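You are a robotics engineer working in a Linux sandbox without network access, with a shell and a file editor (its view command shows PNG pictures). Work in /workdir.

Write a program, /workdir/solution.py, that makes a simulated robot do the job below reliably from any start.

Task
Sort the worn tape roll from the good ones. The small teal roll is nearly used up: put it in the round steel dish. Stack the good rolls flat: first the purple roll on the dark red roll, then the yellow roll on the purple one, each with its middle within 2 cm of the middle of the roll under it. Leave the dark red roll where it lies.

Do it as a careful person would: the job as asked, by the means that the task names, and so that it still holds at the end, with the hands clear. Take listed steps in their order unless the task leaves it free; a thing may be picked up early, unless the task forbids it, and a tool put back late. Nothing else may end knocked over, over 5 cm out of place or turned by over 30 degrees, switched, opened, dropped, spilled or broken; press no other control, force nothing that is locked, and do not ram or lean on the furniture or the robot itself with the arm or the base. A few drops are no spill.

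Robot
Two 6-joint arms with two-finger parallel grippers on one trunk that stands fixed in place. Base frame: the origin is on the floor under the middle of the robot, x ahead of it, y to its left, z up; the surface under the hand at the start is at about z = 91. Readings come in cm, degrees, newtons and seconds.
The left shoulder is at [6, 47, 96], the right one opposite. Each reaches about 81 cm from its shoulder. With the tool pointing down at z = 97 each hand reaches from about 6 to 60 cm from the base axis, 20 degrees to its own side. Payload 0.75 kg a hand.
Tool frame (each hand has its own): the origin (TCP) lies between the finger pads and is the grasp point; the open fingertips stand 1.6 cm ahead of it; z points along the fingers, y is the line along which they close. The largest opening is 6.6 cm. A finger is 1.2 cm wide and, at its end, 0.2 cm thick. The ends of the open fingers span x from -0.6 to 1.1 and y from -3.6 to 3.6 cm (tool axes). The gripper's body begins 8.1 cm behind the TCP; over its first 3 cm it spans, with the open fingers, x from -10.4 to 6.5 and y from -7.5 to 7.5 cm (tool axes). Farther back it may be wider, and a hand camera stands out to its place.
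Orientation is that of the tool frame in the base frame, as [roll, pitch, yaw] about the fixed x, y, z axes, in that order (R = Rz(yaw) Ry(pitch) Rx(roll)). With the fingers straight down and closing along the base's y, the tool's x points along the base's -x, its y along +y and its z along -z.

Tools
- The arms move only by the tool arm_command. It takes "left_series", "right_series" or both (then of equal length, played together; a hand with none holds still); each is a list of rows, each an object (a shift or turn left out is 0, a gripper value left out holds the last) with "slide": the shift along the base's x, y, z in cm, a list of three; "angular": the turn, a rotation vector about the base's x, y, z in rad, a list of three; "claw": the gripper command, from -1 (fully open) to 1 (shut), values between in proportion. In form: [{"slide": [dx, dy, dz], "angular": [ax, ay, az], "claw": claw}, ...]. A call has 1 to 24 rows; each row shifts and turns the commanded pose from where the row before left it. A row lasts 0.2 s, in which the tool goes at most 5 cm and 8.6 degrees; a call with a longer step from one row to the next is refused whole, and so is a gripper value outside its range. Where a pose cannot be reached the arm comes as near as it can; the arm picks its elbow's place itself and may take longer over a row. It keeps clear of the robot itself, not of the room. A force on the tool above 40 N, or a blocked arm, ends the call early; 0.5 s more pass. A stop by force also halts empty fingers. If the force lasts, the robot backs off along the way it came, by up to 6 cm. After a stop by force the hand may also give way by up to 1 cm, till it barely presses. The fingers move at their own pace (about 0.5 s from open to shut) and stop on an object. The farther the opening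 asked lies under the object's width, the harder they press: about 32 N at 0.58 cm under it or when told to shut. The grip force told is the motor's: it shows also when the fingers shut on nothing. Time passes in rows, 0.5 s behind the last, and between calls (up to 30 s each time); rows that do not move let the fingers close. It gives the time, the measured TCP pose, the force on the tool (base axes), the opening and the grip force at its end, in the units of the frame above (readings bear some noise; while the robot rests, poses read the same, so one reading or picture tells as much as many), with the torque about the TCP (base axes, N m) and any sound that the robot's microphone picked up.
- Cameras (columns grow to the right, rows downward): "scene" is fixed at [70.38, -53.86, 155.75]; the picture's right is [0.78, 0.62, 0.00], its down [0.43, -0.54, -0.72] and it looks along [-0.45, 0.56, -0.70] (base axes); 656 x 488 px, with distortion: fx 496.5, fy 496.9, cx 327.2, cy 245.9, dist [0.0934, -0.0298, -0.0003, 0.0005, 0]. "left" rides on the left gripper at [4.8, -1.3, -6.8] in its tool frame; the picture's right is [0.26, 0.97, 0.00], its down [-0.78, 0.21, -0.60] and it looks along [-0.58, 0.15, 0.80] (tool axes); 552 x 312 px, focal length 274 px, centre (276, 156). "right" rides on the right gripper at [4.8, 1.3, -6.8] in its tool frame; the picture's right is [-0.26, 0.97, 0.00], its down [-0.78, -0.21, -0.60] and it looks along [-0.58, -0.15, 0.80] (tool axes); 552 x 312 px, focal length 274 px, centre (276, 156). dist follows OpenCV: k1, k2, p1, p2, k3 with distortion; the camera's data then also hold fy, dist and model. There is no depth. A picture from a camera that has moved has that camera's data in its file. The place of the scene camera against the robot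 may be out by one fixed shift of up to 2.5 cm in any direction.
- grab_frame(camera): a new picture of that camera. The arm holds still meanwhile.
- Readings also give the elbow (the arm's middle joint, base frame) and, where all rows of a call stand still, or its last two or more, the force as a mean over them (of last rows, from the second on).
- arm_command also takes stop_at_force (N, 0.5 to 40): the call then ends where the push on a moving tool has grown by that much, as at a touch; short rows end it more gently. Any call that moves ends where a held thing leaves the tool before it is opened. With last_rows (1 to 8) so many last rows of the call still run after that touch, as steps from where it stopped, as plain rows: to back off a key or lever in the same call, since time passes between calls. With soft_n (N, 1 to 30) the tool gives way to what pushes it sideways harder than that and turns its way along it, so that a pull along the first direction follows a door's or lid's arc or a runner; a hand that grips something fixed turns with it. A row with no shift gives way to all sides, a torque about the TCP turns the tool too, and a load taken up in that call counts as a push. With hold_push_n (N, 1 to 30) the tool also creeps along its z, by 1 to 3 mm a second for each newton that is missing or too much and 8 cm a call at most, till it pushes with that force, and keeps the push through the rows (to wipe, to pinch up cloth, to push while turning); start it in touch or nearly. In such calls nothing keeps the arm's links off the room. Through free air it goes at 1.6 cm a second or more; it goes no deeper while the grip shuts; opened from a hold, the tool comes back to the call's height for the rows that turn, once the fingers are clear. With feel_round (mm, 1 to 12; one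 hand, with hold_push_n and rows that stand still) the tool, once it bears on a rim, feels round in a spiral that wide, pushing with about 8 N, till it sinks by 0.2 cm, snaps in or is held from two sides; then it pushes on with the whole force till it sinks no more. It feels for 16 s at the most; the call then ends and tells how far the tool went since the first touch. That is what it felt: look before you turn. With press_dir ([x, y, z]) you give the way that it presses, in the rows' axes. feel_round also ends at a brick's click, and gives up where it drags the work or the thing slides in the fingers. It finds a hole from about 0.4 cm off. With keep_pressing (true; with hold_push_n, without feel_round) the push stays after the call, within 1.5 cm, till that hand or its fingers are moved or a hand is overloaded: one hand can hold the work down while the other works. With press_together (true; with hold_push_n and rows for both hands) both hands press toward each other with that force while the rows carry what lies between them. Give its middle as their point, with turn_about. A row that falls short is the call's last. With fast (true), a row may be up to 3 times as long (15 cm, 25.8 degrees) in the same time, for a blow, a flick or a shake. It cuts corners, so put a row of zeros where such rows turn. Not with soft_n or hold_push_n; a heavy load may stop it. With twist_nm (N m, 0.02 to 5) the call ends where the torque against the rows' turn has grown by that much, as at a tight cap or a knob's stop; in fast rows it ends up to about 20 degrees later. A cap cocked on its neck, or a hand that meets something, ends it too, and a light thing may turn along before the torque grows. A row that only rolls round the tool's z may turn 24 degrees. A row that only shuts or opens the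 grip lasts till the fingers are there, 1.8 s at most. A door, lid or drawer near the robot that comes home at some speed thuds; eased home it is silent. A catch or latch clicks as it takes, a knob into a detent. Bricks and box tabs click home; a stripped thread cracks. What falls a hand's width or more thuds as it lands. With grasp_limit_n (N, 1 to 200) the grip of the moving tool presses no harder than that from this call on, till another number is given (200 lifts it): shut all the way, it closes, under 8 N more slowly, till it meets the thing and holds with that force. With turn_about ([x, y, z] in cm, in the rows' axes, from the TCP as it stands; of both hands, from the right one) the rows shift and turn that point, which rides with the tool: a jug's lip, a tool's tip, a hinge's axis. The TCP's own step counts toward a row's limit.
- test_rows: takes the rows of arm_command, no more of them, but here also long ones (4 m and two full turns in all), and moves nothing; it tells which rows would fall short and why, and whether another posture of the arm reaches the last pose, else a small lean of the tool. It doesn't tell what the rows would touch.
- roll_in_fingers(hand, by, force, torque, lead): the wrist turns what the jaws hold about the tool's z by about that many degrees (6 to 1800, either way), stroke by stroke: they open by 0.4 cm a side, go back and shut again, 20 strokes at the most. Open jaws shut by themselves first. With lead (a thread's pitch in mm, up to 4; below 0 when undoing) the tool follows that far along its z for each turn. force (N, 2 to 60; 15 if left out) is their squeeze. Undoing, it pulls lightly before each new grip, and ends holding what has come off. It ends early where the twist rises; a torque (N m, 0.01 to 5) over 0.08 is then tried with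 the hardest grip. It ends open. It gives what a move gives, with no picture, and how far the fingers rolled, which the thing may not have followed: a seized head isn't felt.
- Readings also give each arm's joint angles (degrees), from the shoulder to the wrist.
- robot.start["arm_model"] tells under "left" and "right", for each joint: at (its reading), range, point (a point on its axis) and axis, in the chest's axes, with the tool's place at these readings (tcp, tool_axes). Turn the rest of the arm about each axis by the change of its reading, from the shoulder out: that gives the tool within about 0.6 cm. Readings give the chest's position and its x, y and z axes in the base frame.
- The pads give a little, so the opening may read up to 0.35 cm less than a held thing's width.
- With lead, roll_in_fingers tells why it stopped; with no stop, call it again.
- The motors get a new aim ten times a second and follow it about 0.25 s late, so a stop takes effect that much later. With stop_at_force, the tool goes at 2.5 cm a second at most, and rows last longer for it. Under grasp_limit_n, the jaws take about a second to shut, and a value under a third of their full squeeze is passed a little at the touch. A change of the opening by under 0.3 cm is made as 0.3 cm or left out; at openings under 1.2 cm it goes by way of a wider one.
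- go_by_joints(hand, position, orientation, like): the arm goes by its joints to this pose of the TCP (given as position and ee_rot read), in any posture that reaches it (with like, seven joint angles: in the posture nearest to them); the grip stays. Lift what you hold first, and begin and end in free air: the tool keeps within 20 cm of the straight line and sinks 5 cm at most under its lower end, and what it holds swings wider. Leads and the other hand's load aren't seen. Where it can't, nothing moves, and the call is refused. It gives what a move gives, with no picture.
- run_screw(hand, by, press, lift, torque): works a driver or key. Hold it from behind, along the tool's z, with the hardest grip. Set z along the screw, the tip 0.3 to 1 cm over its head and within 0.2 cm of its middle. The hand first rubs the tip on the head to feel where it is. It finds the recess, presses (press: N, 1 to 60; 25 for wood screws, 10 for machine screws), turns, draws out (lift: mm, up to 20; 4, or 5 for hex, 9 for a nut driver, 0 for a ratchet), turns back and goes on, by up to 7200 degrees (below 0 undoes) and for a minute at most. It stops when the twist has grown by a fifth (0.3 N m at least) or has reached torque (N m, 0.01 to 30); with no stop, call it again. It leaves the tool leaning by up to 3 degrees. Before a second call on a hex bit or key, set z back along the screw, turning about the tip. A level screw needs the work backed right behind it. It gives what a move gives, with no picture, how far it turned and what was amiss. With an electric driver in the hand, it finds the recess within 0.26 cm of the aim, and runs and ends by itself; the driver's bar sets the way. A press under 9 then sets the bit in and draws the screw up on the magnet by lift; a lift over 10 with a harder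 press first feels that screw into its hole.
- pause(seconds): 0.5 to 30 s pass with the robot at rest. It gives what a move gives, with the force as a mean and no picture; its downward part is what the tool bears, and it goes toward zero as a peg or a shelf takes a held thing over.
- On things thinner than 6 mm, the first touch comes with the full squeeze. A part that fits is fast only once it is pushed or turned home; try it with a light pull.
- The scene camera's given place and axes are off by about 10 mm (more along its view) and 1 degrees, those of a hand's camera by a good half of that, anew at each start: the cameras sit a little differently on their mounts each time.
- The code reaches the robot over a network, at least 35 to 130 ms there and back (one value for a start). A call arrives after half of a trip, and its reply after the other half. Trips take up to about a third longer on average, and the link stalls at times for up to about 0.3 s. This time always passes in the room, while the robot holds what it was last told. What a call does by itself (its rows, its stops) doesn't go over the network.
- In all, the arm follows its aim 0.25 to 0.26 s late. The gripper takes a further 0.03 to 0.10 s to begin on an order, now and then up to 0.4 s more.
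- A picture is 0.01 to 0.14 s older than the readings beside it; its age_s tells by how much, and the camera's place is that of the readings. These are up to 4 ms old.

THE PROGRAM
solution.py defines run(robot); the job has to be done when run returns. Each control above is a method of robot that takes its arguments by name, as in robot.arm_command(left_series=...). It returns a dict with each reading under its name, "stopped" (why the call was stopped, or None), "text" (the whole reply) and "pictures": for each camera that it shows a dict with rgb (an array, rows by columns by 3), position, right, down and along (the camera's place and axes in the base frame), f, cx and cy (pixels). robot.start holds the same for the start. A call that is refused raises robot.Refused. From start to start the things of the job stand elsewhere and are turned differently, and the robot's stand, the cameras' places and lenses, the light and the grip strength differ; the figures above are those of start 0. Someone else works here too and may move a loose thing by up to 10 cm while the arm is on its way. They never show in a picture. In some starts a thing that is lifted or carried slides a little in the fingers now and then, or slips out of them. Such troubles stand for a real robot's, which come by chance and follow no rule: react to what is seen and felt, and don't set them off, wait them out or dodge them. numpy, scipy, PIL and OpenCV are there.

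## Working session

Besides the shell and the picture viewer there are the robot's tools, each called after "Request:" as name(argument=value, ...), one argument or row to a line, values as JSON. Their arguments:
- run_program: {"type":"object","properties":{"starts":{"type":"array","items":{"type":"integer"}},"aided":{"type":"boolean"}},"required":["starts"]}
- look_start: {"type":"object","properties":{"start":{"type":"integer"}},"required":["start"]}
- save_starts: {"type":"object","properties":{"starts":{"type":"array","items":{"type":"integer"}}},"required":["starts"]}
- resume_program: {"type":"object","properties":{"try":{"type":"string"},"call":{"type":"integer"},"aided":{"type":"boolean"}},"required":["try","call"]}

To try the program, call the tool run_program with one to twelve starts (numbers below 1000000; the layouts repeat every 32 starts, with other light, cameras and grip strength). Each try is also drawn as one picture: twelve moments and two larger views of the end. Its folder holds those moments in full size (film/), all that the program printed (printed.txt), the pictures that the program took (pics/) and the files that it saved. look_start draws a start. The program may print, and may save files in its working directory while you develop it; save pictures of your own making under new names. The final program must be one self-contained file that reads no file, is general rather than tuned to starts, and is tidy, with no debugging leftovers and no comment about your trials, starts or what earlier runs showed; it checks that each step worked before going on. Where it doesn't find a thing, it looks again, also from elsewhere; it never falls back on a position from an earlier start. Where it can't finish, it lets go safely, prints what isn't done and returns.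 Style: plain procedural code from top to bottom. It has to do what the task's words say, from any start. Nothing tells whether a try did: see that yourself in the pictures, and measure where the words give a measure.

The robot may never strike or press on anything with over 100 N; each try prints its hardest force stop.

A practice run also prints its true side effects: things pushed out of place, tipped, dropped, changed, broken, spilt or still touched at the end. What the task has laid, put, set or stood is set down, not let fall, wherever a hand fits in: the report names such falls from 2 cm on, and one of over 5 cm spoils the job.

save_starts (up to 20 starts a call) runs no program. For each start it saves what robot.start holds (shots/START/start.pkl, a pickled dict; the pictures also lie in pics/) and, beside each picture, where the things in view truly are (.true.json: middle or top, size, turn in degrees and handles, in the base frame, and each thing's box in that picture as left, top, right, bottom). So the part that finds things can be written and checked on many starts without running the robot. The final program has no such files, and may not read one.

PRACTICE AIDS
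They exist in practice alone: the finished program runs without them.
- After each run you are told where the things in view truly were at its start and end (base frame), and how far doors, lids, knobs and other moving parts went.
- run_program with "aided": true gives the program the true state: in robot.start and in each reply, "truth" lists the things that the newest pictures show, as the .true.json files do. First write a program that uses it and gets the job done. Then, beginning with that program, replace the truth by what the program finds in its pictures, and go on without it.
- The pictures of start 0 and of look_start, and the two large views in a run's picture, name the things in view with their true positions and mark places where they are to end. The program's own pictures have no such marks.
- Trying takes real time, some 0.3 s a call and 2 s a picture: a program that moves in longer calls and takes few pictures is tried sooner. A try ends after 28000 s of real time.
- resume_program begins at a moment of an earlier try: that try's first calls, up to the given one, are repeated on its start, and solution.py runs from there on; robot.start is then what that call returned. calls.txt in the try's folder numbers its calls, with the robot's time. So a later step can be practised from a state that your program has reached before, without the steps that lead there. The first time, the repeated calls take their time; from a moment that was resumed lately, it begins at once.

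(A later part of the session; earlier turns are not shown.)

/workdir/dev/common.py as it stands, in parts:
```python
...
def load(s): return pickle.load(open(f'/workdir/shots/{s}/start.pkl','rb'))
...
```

```bash
cd /workdir && sed -n 420,820p dev/core.py; cat dev/wrap.py; cat dev/build.sh
```

```text
        slopes[:, SLOTS[holder]] = error_slopes(pose, hand_pose(world, holder)[0])
        return absorb(world, pose - held_pose(world), slopes, 2 * fit["noise"], 20)
    slopes[[0, 1], SLOTS[name]] = 1
    flat = np.r_[pose[:2], resting_height(world, name, pose), 0, 0]
    if name in things:
        world["doubt"][SLOTS[name], SLOTS[name]] += 0.1 ** 2
        if absorb(world, pose - np.r_[things[name][:2], flat[2:]], slopes, fit["noise"], 12):
            things[name][2:] = flat[2:]
            return True
    if fit["merit"] < 30:
        return False
    place_anew(world, name, flat, 10)
    if not absorb(world, pose - flat, slopes, fit["noise"], 18):
        place_anew(world, name, pose, 1)
    return True


def look(world, source, dish=False, picture=None):
    """Enter what one picture shows in the map. Gives the names of the things that it showed."""
    if picture is None:
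        picture = world["robot"].grab_frame(camera=source)["pictures"][source]
    stated = camera_of(picture)
    if source == "scene":
        pivot = stated["at"] + stated["axes"][2] * (TABLE - stated["at"][2]) / stated["axes"][2, 2]
        maps = colour_maps(picture["rgb"])
    else:
        mount = world["mount"][source]
        axes = stated["axes"].T @ mount["axes"]
        pivot = stated["at"] - axes @ mount["at"]
        world["read"][source] = pivot, axes
        stated["at"] = stated["at"] + axes @ mount["shift"]
        maps = colour_maps(picture["rgb"], finger_mask(mount, world["opening"][source], picture["rgb"].shape[:2]))
    seen = set()
    for name in reversed(world["order"]):
        camera = corrected(stated, pivot, world["error"][source])
        if name == "dish":
            fit = find_dish(camera, maps) if dish else None
        else:
            fit = find_roll(camera, maps, name, held_pose(world) if name == world["held"] else world["things"].get(name))
        if fit and enter(world, source, pivot, name, fit):
            seen.add(name)
        trace("fit", world, name, fit, name in seen)
    trace("look", world, source)
    return seen


# ---------------------------------------------------------------- moving the arms

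def note(world, reply):
    """Take in the readings. The farther a hand has moved, the less is known of its errors."""
    for hand in SIDE:
        position = np.array(reply[hand + "_position"], float)
        axes = Rotation.from_euler("xyz", reply[hand + "_ee_rot"], degrees=True).as_matrix()
        before, before_axes = world["read"].get(hand, (position, axes))
        travel = np.linalg.norm(position - before) + 0.7 * np.linalg.norm(turn_vector(axes @ before_axes.T))
        slot, kept = SLOTS[hand], np.exp(-travel / 250)
        world["doubt"][slot] *= kept
        world["doubt"][:, slot] *= kept
        world["doubt"][slot, slot] += (1 - kept ** 2) * HAND_SPREAD ** 2
        world["read"][hand], world["opening"][hand] = (position, axes), reply[hand + "_opening"]


def command(world, series):
    """Play each hand's rows. Tells whether they ran to their end."""
    reply = world["robot"].arm_command(**{hand + "_series": rows for hand, rows in series.items()})
    note(world, reply)
    if world["held"] and world["opening"][world["holder"]] < 0.5:
        raise Slipped
    return not reply["stopped"]


def hand_axes(world, hand, place, lean, skew=SKEWS[0]):
    """The hand's working orientation at a place, skewed off the arm's plane to keep the wrist in range."""
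    way = place[:2] - world["shoulder"][hand][:2]
    heading = np.degrees(np.arctan2(way[1], way[0])) + SIDE[hand] * skew
    return turn(heading * UP) @ turn([0, -lean, 0]) @ np.diag([1.0, -1.0, -1.0])


def wrist_of(world, hand, position, axes):
    """Where the wrist reads, counted from the shoulder, with the hand at this pose."""
    error = world["error"][hand]
    return position - error[:3] - WRIST * turn(-error[3:]) @ axes[:, 2] - world["shoulder"][hand]


def spare_reach(world, hand, position, axes):
    return ARM_REACH - np.linalg.norm(wrist_of(world, hand, position, axes))


def drawn_in(world, hand, position, axes):
    """The position, drawn level towards the shoulder as far as the arm's reach demands."""
    wrist = wrist_of(world, hand, position, axes)
    share = np.sqrt(max(ARM_REACH ** 2 - wrist[2] ** 2, 0)) / np.hypot(*wrist[:2])
    return position - max(1 - share, 0) * np.r_[wrist[:2], 0]


def gap_to(world, hand, position, axes):
    """The shift and the turn that take the hand to this pose."""
    now, now_axes = hand_pose(world, hand)
    return drawn_in(world, hand, position, axes) - now, turn_vector(axes @ now_axes.T)


def row(shift, spin=(0, 0, 0)):
    return {"slide": [float(value) for value in shift], "angular": np.radians(spin).tolist()}


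def move(world, goals, tolerance, pace=4.0):
    """Move the hands smoothly to their poses, making up for the joints' give. Tells whether they arrived."""
    for attempt in range(5):
        gaps = {hand: gap_to(world, hand, *pose) for hand, pose in goals.items()}
        far = max(np.linalg.norm(shift) for shift, _ in gaps.values())
        wide = max(np.linalg.norm(spin) for _, spin in gaps.values())
        if attempt == 4 or (far < tolerance and wide < 1 + 2 * tolerance):
            return far < tolerance + 1
        count = int(np.ceil(max(far / pace, wide / 8))) + 2
        shares = np.minimum(np.minimum(np.arange(count), np.arange(count)[::-1]) + 1, 3.0)
        shares /= shares.sum()
        for first in range(0, count, 24):
            series = {hand: [row(share * shift, share * spin) for share in shares[first:first + 24]]
                      for hand, (shift, spin) in gaps.items()}
            if not command(world, series):
                return False


def set_opening(world, hand, opening):
    if abs(world["opening"][hand] - opening) > 0.2:
        command(world, {hand: [{"claw": 1 - 2 * opening / FULL_OPENING}] * 2})


def rise(world, hand, height):
    """Lift the hand to that height, if it is lower."""
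    position, axes = hand_pose(world, hand)
    if height > position[2]:
        move(world, {hand: (np.r_[position[:2], height], axes)}, 0.6, pace=1.5)


def descend(world, hand, position, axes, beyond=0.0):
    """Go down to the pose, and on by beyond, in short steps. Tells whether something held the hand up."""
    stalled = 0.0
    for _ in range(30):
        height = hand_pose(world, hand)[0][2]
        left = height - position[2]
        if left < 0.12 - beyond:
            return False
        step = float(np.clip(0.6 * left, 0.3, 1.0))
        shift, spin = gap_to(world, hand, np.r_[position[:2], height - step], axes)
        if left < 0.5 or stalled > 0.5:
            shift, spin = -step * UP, np.zeros(3)
        count = int(np.ceil(max(np.linalg.norm(shift) / 0.6, np.linalg.norm(spin) / 3)))
        if count > 24 or not command(world, {hand: [row(shift / count, spin / count)] * count}):
            return True
        gone = height - hand_pose(world, hand)[0][2]
        stalled = stalled + step - max(gone, 0) if gone < 0.35 * step else 0.0
        trace("descend", world, hand, left, step, gone, stalled)
        if stalled > (0.5 if left < 0.4 else 1.3):
            command(world, {hand: [row(0.6 * stalled * UP)]})
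            return True
    return True


def view_pose(world, hand, place, slant, height):
    """A pose from which the hand's camera sees the place above its fingers, about slant off the vertical."""
    way = place[:2] - world["shoulder"][hand][:2]
    options = []
    for angle in range(0, 67, 3):
        axes = hand_axes(world, hand, place, angle + 22)
        ray = hand_axes(world, hand, place, angle)[:, 2]
        position = place[:3] + height * ray / ray[2] - axes @ world["mount"][hand]["at"]
        cramped = max(18 - wrist_of(world, hand, position, axes)[:2] @ way / np.linalg.norm(way), 0)
        stretched = max(1.5 - spare_reach(world, hand, position, axes), 0)
        options.append((abs(angle - slant) + 10 * (cramped + stretched), position, axes))
    return min(options, key=lambda option: option[0])[1:]


def park_pose(world, hand):
    shoulder = world["shoulder"][hand]
    position = np.array([shoulder[0] + 27, shoulder[1] + 10 * SIDE[hand], TABLE + 22])
    return position, hand_axes(world, hand, position, 25)


def go_high(world, goals):
    """Take the empty hands, well above the things, to these poses; a hand with none is parked."""
    for hand in SIDE:
        rise(world, hand, TABLE + 10)
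    move(world, {hand: goals.get(hand) or park_pose(world, hand) for hand in SIDE}, 2.5)


def go_and_look(world, hand, place, slant, height, dish=False):
    go_high(world, {hand: view_pose(world, hand, place, slant, height)})
    set_opening(world, hand, FULL_OPENING)
    return look(world, hand, dish)


def nearer_hand(world, place):
    return min(SIDE, key=lambda hand: apart(place, world["shoulder"][hand]))


def search(world, name):
    """Find a thing that is not where it was: with the scene camera, then with both hands' cameras."""
    trace("search", world, name)
    go_high(world, {})
    last = world["things"].pop(name, None)
    if name in look(world, "scene", name == "dish"):
        return
    places = [] if last is None else [(hand, last[:3]) for hand in SIDE]
    for x in (38, 52, 28):
        for y in (-8, -30, 8, 30):
            place = np.array([x, y, TABLE + HEIGHT])
            places.append((nearer_hand(world, place), place))
    for hand, place in places:
        if name in go_and_look(world, hand, place, 24, 30, name == "dish"):
            return
    raise GiveUp(f"the {name} one is nowhere to be seen")


# ---------------------------------------------------------------- choosing a grip

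def grip_pose(world, hand, name, pose, lean, skew=SKEWS[0]):
    """The hand's pose with the roll's wall between its fingers, on the side nearer the robot."""
    tilt = tilt_matrix(pose)
    upright = tilt @ hand_axes(world, hand, pose, 0, skew)
    axes = tilt_matrix(pose, 12) @ hand_axes(world, hand, pose, lean, skew)
    depth = 1.8 - 0.025 * (lean - LEANS[0])
    ahead = 0.55 * depth * np.tan(np.radians(lean + 19))
    tip = pose[:3] + upright @ [ahead, SIDE[hand] * (wall_of(name) / 2 - radius_of(name)), depth]
    tip[2] = max(tip[2], TABLE + 0.4 + 2.2 * abs(axes[2, 1]))
    return tip - axes @ FINGERTIP, axes


def room_at(world, place, name):
    """The distance from a place to the nearest thing other than this one."""
    return min(apart(place, pose) - radius_of(other) for other, pose in world["things"].items() if other != name)


def best_grip(world, name, start, goal, hands=tuple(SIDE)):
    """The grip that takes the roll from start to goal with little lean and room for the outer finger."""
    options = []
    for hand in hands:
        for skew in SKEWS:
            heading = hand_axes(world, hand, start, 0, skew)
            if skew != SKEWS[0] and heading[0, 0] < -0.4:
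                continue
            finger = start[:3] - SIDE[hand] * (radius_of(name) + 1.4) * heading[:, 1]
            room = room_at(world, finger, name) if start[2] < TABLE + 1.4 * HEIGHT else 9
            for lean in LEANS:
                poses = grip_pose(world, hand, name, start, lean, skew), grip_pose(world, hand, name, goal, lean)
                spare = min(spare_reach(world, hand, *pose) for pose in poses)
                if spare > 0.3:
                    cost = lean + 0.3 * skew + 6 * max(2.5 - spare, 0) + 15 * np.clip(1 - room, 0, 2)
                    options.append({"cost": cost, "hand": hand, "skew": skew, "lean": lean})
                if spare > 2.5:
                    break
    return min(options, key=lambda option: option["cost"], default=None)


def free_spot(world, name, start, goal, hands=tuple(SIDE)):
    """A clear place on the bench, among the things, from which the roll can go on to the goal."""
    options = []
    for x in np.arange(20, 62, 2.0):
        for y in np.arange(-36, 36, 2.0):
            spot = np.array([x, y, TABLE + HEIGHT, 0, 0])
            room = room_at(world, spot, name) - radius_of(name)
            if room > 1 and cv2.pointPolygonTest(world["bench"], (x, y), False) >= 0:
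                grips = best_grip(world, name, start, spot, hands), best_grip(world, name, spot, goal)
                if all(grips):
                    cost = grips[0]["cost"] + grips[1]["cost"] + 0.3 * apart(spot, goal) - 8 * min(room, 3)
                    options.append((cost, spot))
    return min(options, key=lambda option: option[0], default=(0, None))[1]


# ---------------------------------------------------------------- taking and setting down

def open_width(name):
    return wall_of(name) + 2.7


def pick(world, name, grip):
    """Close in on the roll under the hand's camera and pinch its wall. Tells whether it is held."""
    hand, things = grip["hand"], world["things"]

    def target():
        return grip_pose(world, hand, name, things[name], grip["lean"], grip["skew"])

    set_opening(world, hand, open_width(name))
    for _ in range(3):
        position, axes = target()
        move(world, {hand: (position + 4 * UP, axes)}, 0.5, pace=2.5)
        if name not in look(world, hand):
            return False
        change = np.linalg.norm(target()[0] - position)
        if change > 2.5:
            return False
        if change < 0.7:
            break
    descend(world, hand, *target())
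    if name not in look(world, hand):
        return False
    off = target()[0] - hand_pose(world, hand)[0]
    trace("grip off", world, off)
    if np.hypot(*off[:2]) > 0.9 or off[2] < -0.7:
        return False
    set_opening(world, hand, 0)
    world["order"].remove(name)
    world["order"].append(name)
    world.update(held=name, holder=hand, lean=grip["lean"])
    note_hold(world, things.pop(name))
    return True


def let_go(world):
    """Open just far enough to free the wall, and draw the fingers out upwards."""
    hand, name = world["holder"], world["held"]
    place_anew(world, name, held_pose(world), 1.5)
    world["held"] = None
    set_opening(world, hand, open_width(name))
    rise(world, hand, hand_pose(world, hand)[0][2] + 5)


def carrying_pose(world, goal):
    """The hand's pose that puts the held roll level at the goal, as far as the hand may tilt."""
    top, up = world["in_hand"]
    axes = hand_axes(world, world["holder"], goal, world["lean"])
    axes = tilt_matrix(roll_pose(top, axes @ up), 12).T @ axes
    sag = radius_of(world["held"]) * np.hypot(*(axes @ up)[:2])
    return goal[:3] + sag * UP - axes @ top, axes


def clear_height(world, start, goal):
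    """The height of the held roll's top at which it passes over everything between start and goal."""
    way = start[:2] + np.linspace(0, 1, 12)[:, None] * (goal[:2] - start[:2])
    tops = [pose[2] for name, pose in world["things"].items()
            if np.linalg.norm(way - pose[:2], axis=1).min() < radius_of(name) + 8]
    return max(tops + [goal[2] - HEIGHT, TABLE + 1]) + HEIGHT + 1.8


def carry(world, goal):
    """Lift the roll and bring it over the goal, curving away from the back of the bench."""
    hand, start = world["holder"], held_pose(world)
    height = clear_height(world, start, goal)
    rise(world, hand, hand_pose(world, hand)[0][2] + height - start[2])
    look(world, hand)
    if apart(start, goal) > 10:
        middle = (start + goal) / 2
        middle[0] -= np.clip(middle[0] - world["bench"][:, 0, 0].mean(), -2, 2)
        move(world, {hand: carrying_pose(world, np.r_[middle[:2], height])}, 2.0, pace=2.5)
    return move(world, {hand: carrying_pose(world, np.r_[goal[:2], height])}, 0.6, pace=2.5)


def lower(world, goal):
    """Lower the held roll till it is borne. Tells whether that happened at the goal's height."""
    hand = world["holder"]
    borne = descend(world, hand, *carrying_pose(world, goal), beyond=1.0)
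    look(world, hand)
    trace("lowered", world, borne, held_pose(world) - goal)
    return borne and abs(held_pose(world)[2] - goal[2]) < 1.0


def aim_at(world, base):
    """Where to lay the held roll on its base; in the dish, room is left for the outer finger."""
    goal = lying_on(world, base)
    if base == "dish":
        goal[:3] += 0.7 * SIDE[world["holder"]] * hand_axes(world, world["holder"], goal, 0)[:, 1]
    return goal


def set_on(world, base):
    """Set the held roll on its base, which the other hand checks first. Tells whether that worked."""
    hand, watcher = world["holder"], OTHER[world["holder"]]
    for _ in range(4):
        goal = aim_at(world, base)
        if spare_reach(world, hand, *carrying_pose(world, goal)) < -0.7 or not carry(world, goal):
            return False
        set_opening(world, watcher, FULL_OPENING)
        move(world, {watcher: view_pose(world, watcher, goal, 42, 24)}, 2.5)
        look(world, hand)
        if base not in look(world, watcher, base == "dish"):
            look(world, "scene", base == "dish")
        trace("aim", world, aim_at(world, base) - goal)
        if apart(aim_at(world, base), goal) < 2:
            return lower(world, aim_at(world, base))
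        move(world, {watcher: park_pose(world, watcher)}, 2.5)
    return False


def set_on_bench(world, spot):
    """Set the held roll down on a clear spot of the bench."""
    watcher = OTHER[world["holder"]]
    move(world, {watcher: park_pose(world, watcher)}, 2.5)
    carry(world, spot)
    lower(world, spot)


# ---------------------------------------------------------------- the job

def on_top_of(world, name):
    """The rolls that lie or lean on this one, the topmost first."""
    things, later = world["things"], world["order"][:world["order"].index(name):-1]
    return [other for other in later if other in things and things[other][2] > TABLE + 1.3 * HEIGHT
            and apart(things[other], things[name]) < radius_of(other) + radius_of(name) - 1]


def in_place(world, name, base, tolerance):


# ======== development wrapper
import pickle as _pk, time as _tm, traceback as _tb
_LOG = []
_NAMES = {6.7: 'teal', 7.8: 'yellow', 8.3: 'purple', 9.2: 'red'}
_TRUTH = {}
_T = [0.0, None, 0]
_PARTS, _CHI, _DESC = [], [], []
def _named(things):
    out = {}
    for x in things or []:
        if x['name'] == 'tape roll':
            out[_NAMES[min(_NAMES, key=lambda d: abs(d - max(x['size'])))]] = x
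        elif 'dish' in x['name']:
            out['dish'] = x
    return out
def _f(v):
    if isinstance(v, np.ndarray): return '[' + ' '.join(f'{a:.1f}' for a in v.ravel()) + ']'
    if isinstance(v, (float, np.floating)): return f'{v:.2f}'
    if isinstance(v, dict): return '{' + ' '.join(f'{k}={_f(a)}' for k, a in v.items()) + '}'
    return str(v)
_OUT = []
def _say(*a):
    if _DESC:
        _OUT.append('      descend ' + ' '.join(_DESC)); _DESC.clear()
    _OUT.append(f"{_T[0]:.0f}s #{len(_LOG)} " + ' '.join(map(str, a)))
def trace(kind, world, *args):
    if kind == 'chi':
        _CHI.append(f'{args[0]:.0f}')
    elif kind == 'descend':
        _DESC.append(f"{args[1]:.1f}>{args[3]:.2f}f{_T[1][args[0] + '_wrist_force'][2]:.0f}")
    elif kind == 'fit':
        n, fit, ok = args
        if fit: _PARTS.append((n, fit, ok, ','.join(_CHI)))
        _CHI.clear()
    elif kind == 'look':
        parts = []
        for n, fit, ok, chi in _PARTS:
            p = fit['pose']; q = p if not ok else held_pose(world) if n == world['held'] else world['things'][n]
            s = f"{n}{'*' if n == world['held'] else ''}{'' if ok else '(no)'} {fit['dbg']} x{chi}"
            s += f" ({q[0]:.1f},{q[1]:.1f},{q[2]:.1f}" + (f";{q[3]:.0f},{q[4]:.0f})" if q[3] or q[4] else f"|{p[2]-q[2]:.1f},{p[3]:.0f},{p[4]:.0f})")
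            if n in _TRUTH:
                t = _TRUTH[n]; d = q[:3] - t['centre'] - np.array([0, 0, 2.1 if n == 'dish' else 1.2])
                s += f" d({d[0]:.1f},{d[1]:.1f},{d[2]:.1f})" + (f" T{t['tilt']}" if t['tilt'] else '')
            parts.append(s)
        _PARTS.clear()
        _say(f"p{_T[2]} {args[0]} e{_f(world['error'][args[0]])}", '  '.join(parts))
    else:
        _say(kind, *[_f(a) for a in args], 'open', list(world['opening'].values()))
def _light(rep):
    rep = dict(rep)
    if rep.get('pictures'): rep['pictures'] = {c: {k: v for k, v in p.items() if k != 'rgb'} for c, p in rep['pictures'].items()}
    return rep
def _see(things):
    for n, t in _named(things).items():
        if n in _TRUTH and _HELD[0] != n and np.linalg.norm(np.subtract(t['centre'], _TRUTH[n]['centre'])) > 0.6:
            _say('TRUTH', n, 'moved', _TRUTH[n]['centre'], '->', t['centre'], 'tilt', t['tilt'])
        _TRUTH[n] = t
_HELD = [None]
_let_go, _pick = let_go, pick
def pick(world, name, grip):
    ok = _pick(world, name, grip)
    if ok: _HELD[0] = name
    _say('pick', name, ok, 'open', list(world['opening'].values()))
    return ok
def let_go(world):
    _HELD[0] = None
    _say('let go', world['held'], 'open', list(world['opening'].values()))
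    _let_go(world)
class _Proxy:
    def __init__(self, robot):
        self.r = robot; self.start = robot.start; self.Refused = robot.Refused
        _see(self.start.get('truth'))
    def __getattr__(self, name):
        def call(**kw):
            rep = getattr(self.r, name)(**kw)
            _LOG.append((name, kw, _light(rep))); _T[0] = rep.get('time', _T[0])
            if name == 'grab_frame': _T[2] += 1
            else: _T[1] = rep
            if rep.get('truth'): _see(rep['truth'])
            if rep.get('stopped'): _say('STOP', rep['stopped'])
            extra = [k for k in rep if any(w in k for w in ('sound', 'short', 'heard', 'hear'))]
            if extra: _say('NOTE', {k: rep[k] for k in extra})
            return rep
        return call
_run = run
def run(robot):
    t = _tm.process_time()
    try:
        _run(_Proxy(robot))
    except Exception:
        _say(_tb.format_exc()); print(_tb.format_exc())
    _say('cpu', round(_tm.process_time() - t, 1))
    if not globals().get('_REPLAY'):
        open('trace.txt', 'w').write('\n'.join(_OUT) + '\n')
        _pk.dump((_light(robot.start), _LOG), open('log.pkl', 'wb'))
    print('picks', sum(' pick ' in l for l in _OUT), 'searches', sum(' search ' in l for l in _OUT), 'moved', sum('TRUTH' in l for l in _OUT), 'stops', sum('STOP' in l for l in _OUT), 'notes', sum('NOTE' in l for l in _OUT))
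#!/bin/sh
cat /workdir/dev/core.py /workdir/dev/wrap.py > /workdir/solution.py
```

```bash
cd /workdir && sed -n 815,945p dev/core.py; cat dev/lg.py; cat dev/calls.py; cat dev/t_start.py; cat dev/common.py; cat dev/mont.py
```

```text
    things, later = world["things"], world["order"][:world["order"].index(name):-1]
    return [other for other in later if other in things and things[other][2] > TABLE + 1.3 * HEIGHT
            and apart(things[other], things[name]) < radius_of(other) + radius_of(name) - 1]


def in_place(world, name, base, tolerance):
    things = world["things"]
    if name not in things or base not in things or name in world["fallen"]:
        return False
    goal = lying_on(world, base)
    return (apart(things[name], goal) < tolerance and abs(things[name][2] - goal[2]) < 1.0
            and np.hypot(*things[name][3:]) < 10)


def steps_left(world):
    return [(name, base) for name, base, tolerance in STEPS if not in_place(world, name, base, tolerance)]


def inspect(world, name, base):
    """Look at a roll on its base from both hands' sides, so that the map shows how it lies."""
    seen = set()
    for hand in (OTHER[world["holder"]], world["holder"]):
        seen |= go_and_look(world, hand, lying_on(world, base), 42, 24, base == "dish")
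    if name not in seen:
        search(world, name)


def locate(world, hand, name):
    """Measure a thing's place from above with the hand that is to work there. Tells whether it was there."""
    if name in go_and_look(world, hand, world["things"][name], 12, 27 if name == "dish" else 20, name == "dish"):
        return True
    if name == "dish" or not on_top_of(world, name):
        search(world, name)
        return False
    return True


def move_roll(world, name, base):
    """One attempt to bring the roll onto its base, or else to the bench, from where it can go on."""
    things = world["things"]
    in_the_way = [other for thing in (name, base) if thing != "dish" for other in on_top_of(world, thing)
                  if other != name]
    name, direct = (in_the_way[0], False) if in_the_way else (name, True)
    grip = best_grip(world, name, things[name], lying_on(world, base))
    hand = grip["hand"] if grip else nearer_hand(world, things[name])
    if direct and grip and not locate(world, hand, base) or not locate(world, hand, name):
        return
    start, goal = things[name].copy(), lying_on(world, base)
    grip = best_grip(world, name, start, goal)
    if not (direct and grip):
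        direct, goal = False, free_spot(world, name, start, goal, (hand,))
        if goal is None:
            raise GiveUp(f"the {name} roll cannot be brought within reach of its place")
    grip = best_grip(world, name, start, goal, (hand,))
    trace("plan", world, name, base, direct, grip, goal)
    if not grip or not pick(world, name, grip):
        return
    world["fallen"].discard(name)
    if direct and set_on(world, base):
        let_go(world)
        look(world, hand)
        inspect(world, name, base)
        return
    if direct:
        goal = free_spot(world, name, start, start, (hand,))
    set_on_bench(world, start if goal is None else goal)
    let_go(world)


def start_world(robot):
    """Calibrate the hands' cameras on their fingers, and map what the first pictures show."""
    start = robot.start
    spread = np.r_[SCENE_SPREAD, HAND_SPREAD, HAND_SPREAD, np.zeros(2 * len(THINGS))]
    world = {"robot": robot, "things": {}, "order": list(THINGS), "fallen": set(), "held": None, "holder": "right",
             "read": {}, "opening": {}, "mount": {}, "shoulder": {}, "doubt": np.diag(spread ** 2),
             "error": {source: np.zeros(6) for source in ("scene", *SIDE)}}
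    note(world, start)
    look(world, "scene", True, start["pictures"]["scene"])
    for hand in SIDE:
        world["shoulder"][hand] = np.add(start["chest position"], start["arm_model"][hand]["point"][1])
        (position, axes), picture = world["read"][hand], start["pictures"][hand]
        mount = camera_of(picture)
        mount["at"], mount["axes"] = (mount["at"] - position) @ axes, mount["axes"] @ axes
        mount["shift"] = mount_shift(mount, colour_maps(picture["rgb"]))
        trace("mount", world, hand, mount["shift"])
        world["mount"][hand] = mount
        look(world, hand, False, picture)
    return world


def find_all(world):
    for name in THINGS:
        if name not in world["things"]:
            search(world, name)


def work(world):
    """Do the first step that the map shows undone, again and again, till a last look shows all done."""
    go_high(world, {})
    find_all(world)
    world["bench"] = cv2.convexHull(np.float32([pose[:2] for pose in world["things"].values()]))
    for _ in range(ATTEMPTS):
        try:
            if not steps_left(world):
                inspect(world, *STEPS[0][:2])
                inspect(world, *STEPS[-1][:2])
                if not steps_left(world):
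                    return
            move_roll(world, *steps_left(world)[0])
        except Slipped:
            print(f"The {world['held']} roll slipped out of the fingers.")
            world["fallen"].add(world["held"])
            let_go(world)
            world["robot"].pause(seconds=2)
    raise GiveUp("too many attempts have failed")


def run(robot):
    world = start_world(robot)
    try:
        work(world)
    except (GiveUp, robot.Refused) as reason:
        print(f"Stopping: {reason}.")
    go_high(world, {})
    for name, base in steps_left(world):
        print(f"Not done: the {name} roll does not lie " + ("in the dish." if base == "dish" else f"on the {base} one."))
import sys, json, glob, cv2, re, pickle, numpy as np
sys.path.insert(0,'/workdir')
import solution as S
from common import named
class Run:
    def __init__(s,run):
        s.dir=glob.glob(f'/workdir/runs/{run}')[0]
        s.start,s.log=pickle.load(open(s.dir+'/log.pkl','rb'))
        s.files=[f for f in sorted(glob.glob(s.dir+'/pics/*.png')) if not f.split('/')[-1].startswith('000_')]
        s.lines={int(m.group(1)):l for l in open(s.dir+'/trace.txt') for m in [re.match(r'\S+ \S+ p(\d+) ',l)] if m}
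        s.pics=[None]; last=s.start; truth=named(s.start.get('truth',[]))
        for n,kw,rep in s.log:
            if n!='grab_frame': last=rep
            truth=dict(truth,**named(rep.get('truth',[])))
            if n=='grab_frame': s.pics.append((kw['camera'],rep['pictures'][kw['camera']],last,truth))
        s.mount={}
        for h in ('left','right'):
            p=dict(s.start['pictures'][h],rgb=cv2.imread(f'{s.dir}/pics/000_{h}.png')[:,:,::-1].copy())
            pos=np.array(s.start[h+'_position']); ax=S.Rotation.from_euler('xyz',s.start[h+'_ee_rot'],degrees=True).as_matrix()
            m=S.camera_of(p); m['at'],m['axes']=(m['at']-pos)@ax,m['axes']@ax
            l=[l for l in open(s.dir+'/trace.txt') if f'mount {h}' in l][0]
            m['shift']=S.mount_shift(m,S.colour_maps(p['rgb'])); s.mount[h]=m
    def get(s,i):
        src,p,last,truth=s.pics[i]
        rgb=cv2.imread(s.files[i-1])[:,:,::-1].copy()
        e=np.array(re.search(r'e\[(.*?)\]',s.lines[i]).group(1).split(),float)
        st=S.camera_of(p)
        if src=='scene':
            pivot=st['at']+st['axes'][2]*(91-st['at'][2])/st['axes'][2,2]; maps=S.colour_maps(rgb)
        else:
            m=s.mount[src]; ax=st['axes'].T@m['axes']; pivot=st['at']-ax@m['at']; st['at']=st['at']+ax@m['shift']
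            maps=S.colour_maps(rgb,S.finger_mask(m,last[src+'_opening'],rgb.shape[:2]))
        return src,rgb,S.corrected(st,pivot,e),maps,truth
if __name__=='__main__':
    rows=[]; R={}
    for a in sys.argv[1:]:
        run,i,name=a.split(':'); r=R.setdefault(run,None) or Run(run); R[run]=r
        src,rgb,cam,m,truth=r.get(int(i))
        if name in truth: g=np.r_[np.add(truth[name]['centre'],[0,0,1.2]),0,0]
        else:
            q=re.search(name+r'\S* \S+ \S+ \(([-\d.]+),([-\d.]+),([-\d.]+)',r.lines[int(i)]); g=np.r_[[float(v) for v in q.groups()],0,0] if q else None
        fit=S.find_roll(cam,m,name,g)
        im=(np.clip(m['image'],0,1)**0.7*255).astype(np.uint8)[:,:,::-1].copy()
        t=np.dstack([m['hidden'][name]*120,m['tape'][name]*255,m['tape'][name]*255]).astype(np.uint8)
        pose=fit['pose'] if fit else g
        im2=im.copy()
        if pose is not None:
            ed=S.roll_edges(cam,m,name,pose,4)
            for q in S.project(cam,S.roll_outline(cam,name,pose)[0]): cv2.circle(im2,tuple(np.clip(q,-999,999).round().astype(int).tolist()),1,(255,0,0),-1)
            for q in ed['pixels']: cv2.circle(im2,tuple(q.round().astype(int).tolist()),1,(0,0,255),-1)
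        print(a,src,fit and (fit['dbg'],np.round(fit['pose'],1)),g)
        row=np.hstack([im,t,im2])
        if row.shape[1]!=1656: row=cv2.resize(row,(1656,int(row.shape[0]*1656/row.shape[1])),interpolation=cv2.INTER_AREA)
        rows.append(row)
    cv2.imwrite('/workdir/dev/m.png',np.vstack(rows))
import sys,pickle,glob,numpy as np
from scipy.spatial.transform import Rotation as Ro
st,log=pickle.load(open(glob.glob(f'/workdir/runs/{sys.argv[1]}')[0]+'/log.pkl','rb'))
a,b=int(sys.argv[2]),int(sys.argv[3]); last=st
np.set_printoptions(precision=2,suppress=True,linewidth=200)
for i,(n,kw,rep) in enumerate(log,1):
    if n=='grab_frame':
        if a<=i<=b: print(i,'grab',kw)
        continue
    if a<=i<=b:
        for h in ('left','right'):
            rows=kw.get(h+'_series')
            if rows:
                s=sum(np.array(r.get('slide',[0,0,0])) for r in rows); w=np.degrees(sum(np.array(r.get('angular',[0,0,0.])) for r in rows))
                R=lambda r:Ro.from_euler('xyz',r[h+'_ee_rot'],degrees=True)
                print(i,h[0],len(rows),'cmd',s,w.round(1),'got',np.subtract(rep[h+'_position'],last[h+'_position']),np.degrees((R(rep)*R(last).inv()).as_rotvec()).round(1),'F',rep[h+'_wrist_force'],'J',rep[h+'_joint angles'],rep['stopped'] or '')
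    last=rep
import sys; sys.path.insert(0,'/workdir')
from common import *
import solution as S, time
class R: pass
quiet=len(sys.argv)<2
for s in (range(32) if quiet else map(int,sys.argv[1:])):
    r=R(); r.start=load(s); T=truth(s); S._TRUTH.update(T); S._OUT.clear(); t=time.time()
    w=S.start_world(r)
    import re
    print(s,'%.1fs'%(time.time()-t),' '.join(f"{k}:{S.apart(w['things'][k],T[k]['centre']):.1f}{'' if not w['things'][k][3] else '!'}" if k in w['things'] else k+':NONE' for k in ('teal','purple','yellow','red','dish')),'| scene',' '.join(a[0]+b+':'+c for a,b,c in re.findall(r'(teal|purple|yellow|red|dish)(\(no\))? (\S+)',S._OUT[0])))
    if not quiet: print('\n'.join(S._OUT))
import pickle, json, numpy as np, cv2
NAMES={6.7:'teal',7.8:'yellow',8.3:'purple',9.2:'red'}
def load(s): return pickle.load(open(f'/workdir/shots/{s}/start.pkl','rb'))
def named(things):
    out={}
    for x in things:
        if x['name']=='tape roll':
            k=min(NAMES,key=lambda d:abs(d-max(x['size'])))
            out[NAMES[k]]=x
        elif 'dish' in x['name']: out['dish']=x
    return out
def truth(s,c='scene'): return named(json.load(open(f'/workdir/shots/{s}/pics/000_{c}.true.json'))['things'])
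import sys, cv2, numpy as np, glob
run=sys.argv[1]; names=sys.argv[2:]
ims=[]
for n in names:
    f=glob.glob(f'/workdir/runs/{run}*/pics/{int(n):03d}_*.png')[0]
    im=cv2.imread(f)
    if im.shape[0]!=312:
        s=312/im.shape[0]; im=cv2.resize(im,None,fx=s,fy=s,interpolation=cv2.INTER_AREA); im=cv2.copyMakeBorder(im,0,312-im.shape[0],0,552-im.shape[1],cv2.BORDER_CONSTANT)
    cv2.putText(im,f.split('/')[-1],(5,18),0,0.6,(0,0,255),2); ims.append(im)
while len(ims)%3: ims.append(np.zeros_like(ims[0]))
cv2.imwrite('/workdir/dev/m.png',np.vstack([np.hstack(ims[i:i+3]) for i in range(0,len(ims),3)]))
```

View /workdir/start0/pics/000_scene.png

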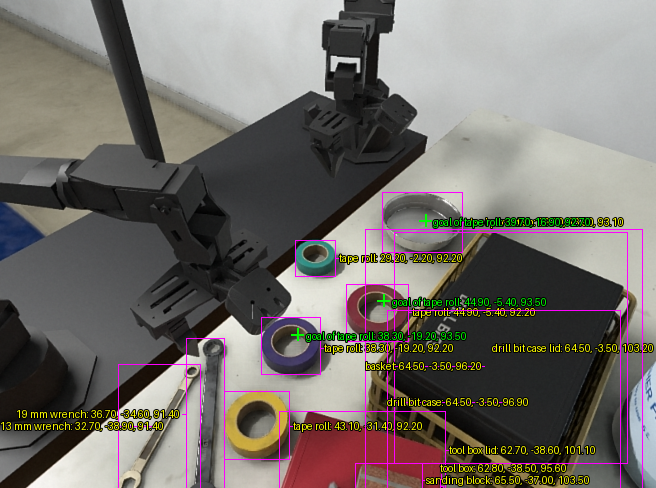

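```bash
cd /workdir/dev && cat > zerr.py <<'EOF'
import sys,pickle,glob,numpy as np
from scipy.spatial.transform import Rotation as Ro
np.set_printoptions(precision=1,suppress=True,linewidth=200)
rows_=[]
for d in sorted(glob.glob('/workdir/runs/'+sys.argv[1]+'*/log.pkl')):
    st,log=pickle.load(open(d,'rb')); last=st
    for i,(n,kw,rep) in enumerate(log,1):
        if n=='grab_frame': continue
        for h in ('left','right'):
            rows=kw.get(h+'_series')
            if rows and 'slide' in rows[0]:
                s=sum(np.array(r.get('slide',[0,0,0])) for r in rows)
                got=np.subtract(rep[h+'_position'],last[h+'_position'])
                held=0.6<rep[h+'_opening']<2.6
                rows_.append((d.split('/')[-2],i,h,held,s,got-s,last[h+'_joint angles'][3],rep[h+'_joint angles'][3]))
        last=rep
for r in rows_:
    if r[3] and (np.hypot(*r[4][:2])>2 or abs(r[5][2])>0.8): print(r[0][4:],r[1],r[2][0],'cmd',r[4],'err',r[5],'elbow',r[6],r[7])
EOF
python3 zerr.py 007
```

```text
start13 17 l cmd [0. 0. 6.] err [-0.1  0.1 -2.4] elbow 87.7 80.9
start13 20 l cmd [ 6.   7.8 -0.1] err [-0.  -0.4  0.5] elbow 79.4 81.5
start13 21 l cmd [ 2.1  8.1 -0.5] err [0.1 0.  0.3] elbow 81.5 88.9
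start13 25 l cmd [-0.3 -0.2 -1. ] err [-0.3  0.3  1.2] elbow 89.0 86.6
start13 64 l cmd [0.  0.  4.2] err [-0.1  0.1 -2.1] elbow 65.0 60.1
start13 65 l cmd [ 0.1 -0.1  2.1] err [ 0.  -0.1 -1.3] elbow 60.1 58.8
start13 68 l cmd [ 3.7  2.9 -0.1] err [-0.2 -0.2  0.3] elbow 58.8 59.2
start13 69 l cmd [ 7.6  3.  -0.4] err [-0.1  0.1  2.2] elbow 59.2 45.8
start13 108 r cmd [0.  0.  6.6] err [-0.1  0.  -1.7] elbow 71.9 62.5
start13 109 r cmd [ 0.1 -0.   1.7] err [ 0.1  0.1 -0.8] elbow 62.5 61.2
start13 112 r cmd [-5.2  4.8 -0.8] err [-0.  -0.   0.3] elbow 61.6 69.7
start13 113 r cmd [-1.7  4.9 -0.3] err [-0.2 -0.3  1.5] elbow 69.7 60.8
start13 126 r cmd [0.  0.  0.9] err [-0.  -0.  -0.9] elbow 69.4 69.4
start13 149 l cmd [0.  0.  6.6] err [-0.   0.  -1.1] elbow 51.5 40.2
start13 152 l cmd [ 2.3  4.3 -0.6] err [-0.3 -0.3 -2.2] elbow 37.4 59.2
start13 154 l cmd [ 6.3  3.9 -0.1] err [-0.2  0.4  2.3] elbow 59.6 54.5
start28 18 l cmd [0. 0. 6.] err [-0.1  0.1 -2.2] elbow 74.8 67.1
start28 19 l cmd [ 0.1 -0.1  2.2] err [ 0.  -0.1 -0.8] elbow 67.1 66.0
start28 22 l cmd [ 8.3  3.6 -0.1] err [-0.2  0.   2.3] elbow 65.8 52.2
start28 24 l cmd [ 5.3  3.5 -0.2] err [ 0.1 -0.1 -0.2] elbow 51.6 40.9
start28 28 l cmd [-0.3  0.1 -1. ] err [ 0.1  0.  -1.7] elbow 40.7 45.3
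start28 61 r cmd [0.  0.  4.2] err [-0.3 -0.2 -2.5] elbow 100.7 97.3
start28 64 r cmd [7.5 2.8 0.1] err [-0.1  0.2  1.8] elbow 95.8 73.7
start28 87 r cmd [ 2.8 -1.3  0.3] err [-0.1  0.1  2.4] elbow 54.7 46.9
start28 121 l cmd [0.  0.  4.6] err [ 0.  -0.1  1.9] elbow 50.4 38.8
start28 130 l cmd [ 0.1  0.1 -1. ] err [-0.   0.  -0.8] elbow 44.3 47.5
start28 162 r cmd [0.  0.  6.6] err [-0.2 -0.1 -3. ] elbow 86.5 79.8
start28 165 r cmd [-2.2  5.8  0.3] err [ 0.  -0.4  2.3] elbow 77.6 74.6
start28 167 r cmd [ 2.3  6.2 -0.6] err [-0.1 -0.1 -0.7] elbow 74.5 51.8
start4 13 l cmd [0. 0. 6.] err [ 0.1 -0.1  1.9] elbow 49.3 33.4
start4 16 l cmd [-1.9  8.6 -0.4] err [-0.  -0.2 -1.7] elbow 35.0 68.8
start4 17 l cmd [0.3 8.7 1.7] err [-0.   0.   0.4] elbow 68.8 83.2
start4 58 r cmd [0.  0.  4.2] err [-0.2 -0.1 -2.5] elbow 96.6 92.7
start4 61 r cmd [8.2 2.  0. ] err [-0.1 -0.   1.8] elbow 91.8 69.2
start4 62 r cmd [ 4.6  1.9 -1.8] err [ 0.1  0.  -0.1] elbow 69.2 48.1
start4 98 r cmd [0.  0.  6.6] err [-0.2 -0.  -2.8] elbow 85.7 78.7
start4 101 r cmd [-2.3  6.8  0.5] err [-0.1 -0.1  2.3] elbow 77.0 61.4
start4 103 r cmd [ 1.6  6.3 -0.2] err [ 0.1 -0.1 -0.4] elbow 61.2 29.7
start5 17 l cmd [0. 0. 6.] err [-0.1  0.2 -2.2] elbow 101.2 94.8
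start5 20 l cmd [7.6 7.4 0.1] err [-0.1 -0.1  0.7] elbow 93.3 92.4
start5 21 l cmd [ 4.2  7.6 -0.6] err [ 0.3 -0.1  0.4] elbow 92.4 92.7
start5 64 l cmd [ 4.3 11.3  0.6] err [-0.1 -0.3 -1.7] elbow 42.1 73.4
start5 65 l cmd [ 4.1 11.3  1.6] err [0.2 0.  0.7] elbow 73.4 90.3
start5 70 l cmd [-0.  -0.1 -1. ] err [-0.1 -0.   1. ] elbow 90.9 91.0
start5 106 r cmd [0.  0.  4.2] err [-0.1 -0.1 -1.8] elbow 73.8 68.9
start5 107 r cmd [0.1 0.1 1.8] err [ 0.  0. -1.] elbow 68.9 67.8
start5 110 r cmd [-7.2  6.4 -0.1] err [ 0.3 -0.1  0.1] elbow 67.6 71.8
start5 111 r cmd [-2.7  7.3 -0. ] err [-0.1 -0.2  1.6] elbow 71.8 59.0
start5 188 l cmd [0.  0.  6.6] err [ 0.1 -0.1  1.2] elbow 54.2 38.8
start5 191 l cmd [ 0.9  5.3 -0.1] err [ 0.  -0.2 -2. ] elbow 40.6 62.2
start5 193 l cmd [ 4.   5.3 -0. ] err [ 0.  -0.   0.1] elbow 63.5 68.5
start5 204 l cmd [0.  0.  0.9] err [-0.3  0.2 -0.9] elbow 70.7 70.5
```

```bash
cd /workdir && grep -h -A1 "descend" runs/007_start*/trace.txt | grep -v "^--" | cut -c1-230 | head -90; cd dev; python3 - <<'EOF'
import pickle,numpy as np
from scipy.spatial.transform import Rotation as Ro
st,log=pickle.load(open('/workdir/runs/007_start4/log.pkl','rb'))
P=[]
for n,kw,rep in log:
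    if n=='grab_frame': continue
    for h in ('left','right'):
        sh=np.add(st['chest position'],st['arm_model'][h]['point'][1])
        ax=Ro.from_euler('xyz',rep[h+'_ee_rot'],degrees=True).as_matrix()
        P.append((rep[h+'_joint angles'][3],59.8-np.linalg.norm(rep[h+'_position']-20*ax[:,2]-sh)))
P=np.array(sorted(P))
for e in (25,30,35,40,45,50,55,60,70,80,90): print(e,round(np.interp(e,P[:,0],P[:,1]),1),end=' | ')
EOF
```

```text
      descend 3.9>0.52f7 3.4>1.36f5 2.0>0.60f6 1.4>0.85f7 0.5>0.43f6
21s #15 p4 left e[0.1 0.3 0.1 -0.9 -0.4 0.7] teal 96/1 x1 (39.9,10.4,93.4|-0.1,-0,-2) d(0.1,0.4,0.0)
      descend 4.9>-0.24f-6 5.1>0.48f6 4.7>1.37f-3 3.3>0.68f6 2.6>1.01f6 1.6>0.91f6 0.7>0.37f5 0.3>0.22f10 0.1>0.02f17 0.1>-0.01f20
45s #36 p8 left e[0.0 0.3 0.1 -1.3 -0.5 0.8] teal* 49/3 x (47.6,26.4,94.8;1,-1) d(0.1,0.3,-0.1) T2
      descend 3.9>0.30f6 3.6>1.09f6 2.5>1.07f6 1.4>0.73f6 0.7>0.39f7 0.3>0.34f6
78s #62 p15 left e[-0.0 0.5 0.2 -2.2 -0.8 1.1] purple 78/1 x0 (44.1,-3.7,93.4|-0.0,-0,1) d(-0.0,0.5,0.0)
      descend 1.9>0.46f6 1.4>0.96f6 0.5>0.30f6 0.2>0.20f9 -0.0>0.02f12 -0.0>0.00f15
99s #81 p19 left e[-0.0 0.4 0.2 -2.3 -0.6 0.9] purple* 68/4 x (55.0,2.3,95.8;-1,-1) d(-0.1,0.4,-0.1) T1
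      descend 4.0>0.79f2 3.2>0.76f5 2.4>0.93f7 1.5>0.83f6 0.7>0.46f6 0.2>0.34f5
131s #106 p26 right e[-0.1 -0.5 -0.3 -0.4 1.7 1.6] yellow 42/36 x7 (52.1,-16.5,93.4|0.1,6,-0) d(0.0,0.3,0.0)
      descend 6.7>0.74f-1 5.9>1.25f5 4.7>0.81f5 3.9>0.77f6 3.1>1.03f5 2.1>0.97f4 1.1>0.43f0 0.7>0.02f6 0.6>0.02f13 0.6>0.02f16 0.6>-0.02f20
152s #127 p28 right e[-0.1 -0.5 -0.3 -0.4 1.7 1.6] yellow* 34/14 x (45.9,-5.7,94.7;3,6) d(-0.6,0.7,1.0) T5
      descend 3.8>0.99f-4 2.8>0.49f2 2.3>1.31f5 1.0>0.51f6 0.5>0.08f6 0.4>0.34f7
176s #147 p32 left e[0.0 0.6 0.0 -5.3 -0.7 0.9] yellow 77/17 x8 (46.3,-5.9,93.4|0.1,6,-2) d(0.0,0.5,0.0)
      descend 1.3>0.74f-7 0.5>0.07f-3 0.5>0.05f5 0.4>0.31f9 0.1>0.14f14 -0.0>0.02f16 -0.1>0.03f17
199s #168 p36 left e[-0.0 0.5 -0.0 -6.3 -0.3 0.8] yellow* 65/14 x (55.4,2.3,98.2;-1,-3) d(-0.0,0.6,-0.2) T3
      descend 4.0>0.48f6 3.6>1.11f7 2.4>0.88f7 1.6>0.97f6 0.6>0.43f7 0.2>0.25f7
23s #16 p4 left e[0.1 0.2 0.2 -0.1 2.0 0.2] teal 80/2 x0 (41.2,4.6,93.4|-0.0,-1,-0) d(0.0,-0.2,0.0)
      descend 4.4>2.67f5 1.8>1.60f3 0.2>0.02f4 0.1>0.03f4
43s #33 p8 left e[0.0 0.4 0.2 -0.5 2.0 0.4] teal* 52/1 x (54.6,12.6,94.9;1,2) d(0.0,0.0,0.1) T1
      descend 3.9>0.35f7 3.5>0.93f8 2.6>1.02f8 1.6>0.94f7 0.6>0.42f7 0.2>0.29f7
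76s #59 p15 right e[0.0 -0.0 0.3 0.2 -1.8 0.4] purple 59/0 x0 (42.1,-13.6,93.4|0.0,1,-0) d(0.1,-0.3,0.0)
      descend 4.0>0.94f7 3.0>1.83f7 1.2>1.37f4
107s #82 p20 right e[0.2 -0.3 0.4 0.3 -1.5 0.1] purple 60/0 x0 (52.7,-6.9,95.8|-0.0,1,-0) d(0.3,-0.5,0.0)
      descend 2.0>0.99f-4 1.1>0.45f7 0.6>0.52f9 0.1>0.00f11 0.1>0.02f16
124s #98 p24 right e[0.2 -0.1 0.4 0.3 -1.7 0.1] purple* 34/0 x (55.4,-8.4,95.8;1,-0) d(0.3,-0.5,0.0)
      descend 4.0>3.17f6 0.8>0.46f4 0.3>0.36f4
153s #119 p31 left e[0.0 0.4 0.1 -1.3 0.9 -1.2] teal 68/2 x1 (54.7,12.6,94.8|0.0,-1,-2) d(0.1,-0.0,0.0)
      descend 4.4>1.29f7 3.1>1.08f1 2.0>1.80f5 0.2>0.26f9 -0.0>0.01f10 -0.1>0.00f12
170s #135 p35 left e[0.1 0.3 0.0 -1.4 0.8 -1.3] teal* 53/5 x (55.0,12.2,94.8;-0,-2) d(0.1,-0.1,-0.0)
      descend 3.9>0.31f6 3.6>1.01f7 2.6>1.00f7 1.6>0.94f7 0.6>0.37f7 0.3>0.29f6
202s #160 p42 right e[0.0 -0.4 0.3 1.3 -0.3 -0.8] yellow 51/13 x6 (54.5,-21.4,93.4|0.1,-0,-5) d(0.0,-0.5,0.0)
      descend 1.5>0.76f6 0.7>0.53f12 0.2>0.03f12 0.2>0.02f13
222s #177 p46 right e[0.1 -0.3 0.3 2.6 -0.3 -0.7] yellow* 47/9 x (55.5,-8.2,98.4;1,-2) d(0.2,-0.5,-0.1) T5
      descend 3.9>2.69f4 1.2>1.16f2
17s #11 p4 left e[0.1 0.1 0.3 -2.5 1.2 0.6] teal 80/0 x1 (52.9,6.4,93.4|-0.0,-1,-2) d(0.2,0.0,0.0)
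      descend 5.3>0.92f2 4.3>0.66f2 3.7>0.41f4 3.3>0.27f3 3.0>1.00f6 2.0>0.90f6 1.1>0.72f6 0.4>0.04f11 0.3>0.00f14
40s #31 p8 left e[-0.0 0.2 0.4 -2.7 0.7 0.9] teal* 57/0 x (50.9,23.7,95.1;0,-2) d(-0.0,0.0,0.1) T4
      descend 4.0>0.62f7 3.4>0.95f6 2.5>1.01f6 1.4>0.87f6 0.6>0.34f7 0.2>0.28f6
72s #56 p15 right e[0.1 -0.2 0.4 1.6 0.8 -0.7] purple 82/0 x1 (42.7,-11.8,93.4|0.0,1,-1) d(0.2,-0.2,0.0)
      descend 1.7>0.61f6 1.1>1.02f6 0.1>0.13f11 -0.0>-0.03f12 0.0>0.00f16
90s #72 p19 right e[0.1 -0.2 0.5 1.6 0.5 -0.8] purple* 56/2 x (55.5,-8.1,95.9;0,-1) d(0.3,-0.1,0.0) T1
      descend 4.0>0.96f-4 3.0>0.61f5 2.4>1.02f6 1.4>0.80f4 0.6>0.24f6 0.3>0.34f7
119s #96 p26 right e[0.0 -0.3 0.3 2.9 1.4 -1.7] yellow 58/16 x7 (54.4,-23.1,93.4|0.2,-0,-6) d(0.1,-0.1,0.0)
      descend 1.1>0.55f-1 0.6>0.29f5 0.3>0.39f10 -0.1>0.05f16 -0.2>0.05f17
139s #113 p30 right e[-0.1 -0.2 0.2 3.8 0.9 -1.6] yellow* 49/20 x (54.4,-9.6,98.4;1,8) d(0.4,-0.2,0.2)
      descend 4.0>0.80f-2 3.2>0.72f6 2.5>1.56f6 0.9>0.76f6 0.2>0.49f5
168s #137 p37 right e[-0.0 -0.5 0.5 6.0 1.8 -1.9] yellow 66/20 x14,12 (54.1,-9.8,98.2|0.1,-6,-6) d(0.1,-0.4,0.0)
      descend 1.5>0.59f2 0.9>0.59f-3 0.3>0.40f11 -0.1>0.06f14 -0.1>0.00f16
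183s #152 p41 right e[-0.1 -0.3 0.4 6.0 2.0 -1.8] yellow* 59/7 x (55.5,-8.3,98.2;-2,-2) d(0.1,-0.3,0.0) T1
      descend 3.7>0.56f7 3.1>0.93f7 2.2>1.00f8 1.2>0.75f7 0.5>0.33f7 0.1>0.31f7
21s #15 p4 left e[0.2 0.1 -0.3 2.5 -2.3 -3.3] teal 69/1 x1 (35.7,12.2,93.4|0.0,-0,-2) d(-0.0,-0.0,0.0)
      descend 5.0>0.72f4 4.3>0.90f-0 3.4>0.40f5 3.0>0.70f7 2.3>1.01f6 1.3>0.81f7 0.5>0.39f6 0.1>0.10f7 -0.0>0.10f12 -0.1>0.02f18
44s #36 p8 left e[0.2 0.2 -0.3 1.9 -2.6 -2.9] teal* 52/0 x (46.8,28.3,94.7;-0,-3) d(0.1,0.2,-0.1)
      descend 4.4>0.90f5 3.5>1.36f6 2.2>1.28f5 0.9>0.50f6 0.4>-0.01f6 0.4>0.34f5
74s #60 p15 left e[0.0 0.2 -0.5 1.7 -3.8 -3.3] purple 52/0 x0 (38.9,-13.4,93.4|0.0,-1,0) d(-0.0,0.2,0.0)
      descend 2.2>0.00f2 2.2>0.35f6 1.8>1.01f0 0.8>0.41f6 0.4>0.20f7 0.2>0.13f6 0.1>0.07f9 0.0>0.05f11 -0.0>0.04f14
94s #80 p19 left e[0.1 0.1 -0.4 1.8 -3.9 -3.4] purple* 34/1 x (47.0,9.5,95.8;0,-0) d(0.1,0.1,-0.0)
      descend 4.3>1.07f5 3.2>1.42f5 1.8>0.92f4 0.9>0.25f5 0.6>0.15f6 0.5>0.20f6 0.3>0.03f7 0.3>0.30f6
122s #104 p25 right e[-0.4 -0.3 -0.2 -0.3 -0.8 3.0] yellow 59/15 x6 (50.9,-17.1,93.4|0.2,2,-5) d(-0.1,-0.1,0.0)
      descend 4.2>0.49f5 3.7>1.09f6 2.6>0.91f6 1.7>0.97f6 0.7>0.68f6 0.1>0.03f9 0.0>0.17f9 -0.1>0.23f10 -0.4>0.14f12 -0.5>0.01f16 -0.5>0.01f18
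143s #125 p27 right e[-0.4 -0.3 -0.2 -0.3 -0.8 3.0] yellow* 45/15 x (42.0,-1.7,93.2;-4,-3) d(-0.1,-0.1,-0.2)
      descend 4.0>0.67f6 3.3>1.40f6 1.9>0.77f6 1.1>0.75f6 0.4>0.25f6 0.1>0.28f6
166s #144 p31 left e[0.2 0.1 -0.4 1.9 -1.2 -3.5] yellow(no) 41/18 x21 (42.1,-1.6,93.4;4,-11) d(-0.2,0.1,0.0)
      descend 3.9>0.52f4 3.4>1.42f7 1.9>1.15f5 0.8>0.74f5
181s #158 p35 left e[0.3 0.1 -0.3 2.5 -0.4 -3.3] yellow(no) 39/15 x19 (42.2,-1.6,93.4;4,-10) d(-0.1,0.1,-0.0)
      descend 3.8>0.48f4 3.4>1.42f6 1.9>1.21f6 0.7>0.41f5 0.3>0.29f4
198s #173 p39 left e[0.3 0.1 -0.4 2.4 -0.7 -3.2] yellow(no) 42/18 x20 (42.2,-1.6,93.4;4,-10) d(-0.1,0.1,0.0)
      descend 3.9>1.03f-2 2.8>1.35f6 1.5>1.81f4
213s #186 p43 left e[0.3 0.1 -0.0 1.5 0.9 -3.3] yellow 35/14 x9 (42.3,-1.6,93.4|-0.2,2,-8) d(-0.0,0.1,0.0)
      descend 1.7>0.68f2 1.1>0.29f1 0.8>0.04f1 0.7>0.01f0 0.7>0.06f3 0.7>0.11f6
234s #205 p47 left e[0.3 0.0 -0.2 -1.3 3.0 -3.2] yellow* 30/4 x (46.5,10.1,98.8;0,0) d(0.1,0.1,-0.0) T7
25 -0.2 | 30 0.0 | 35 0.5 | 40 1.1 | 45 1.8 | 50 2.7 | 55 3.6 | 60 4.6 | 70 7.0 | 80 9.8 | 90 13.0 | 
```

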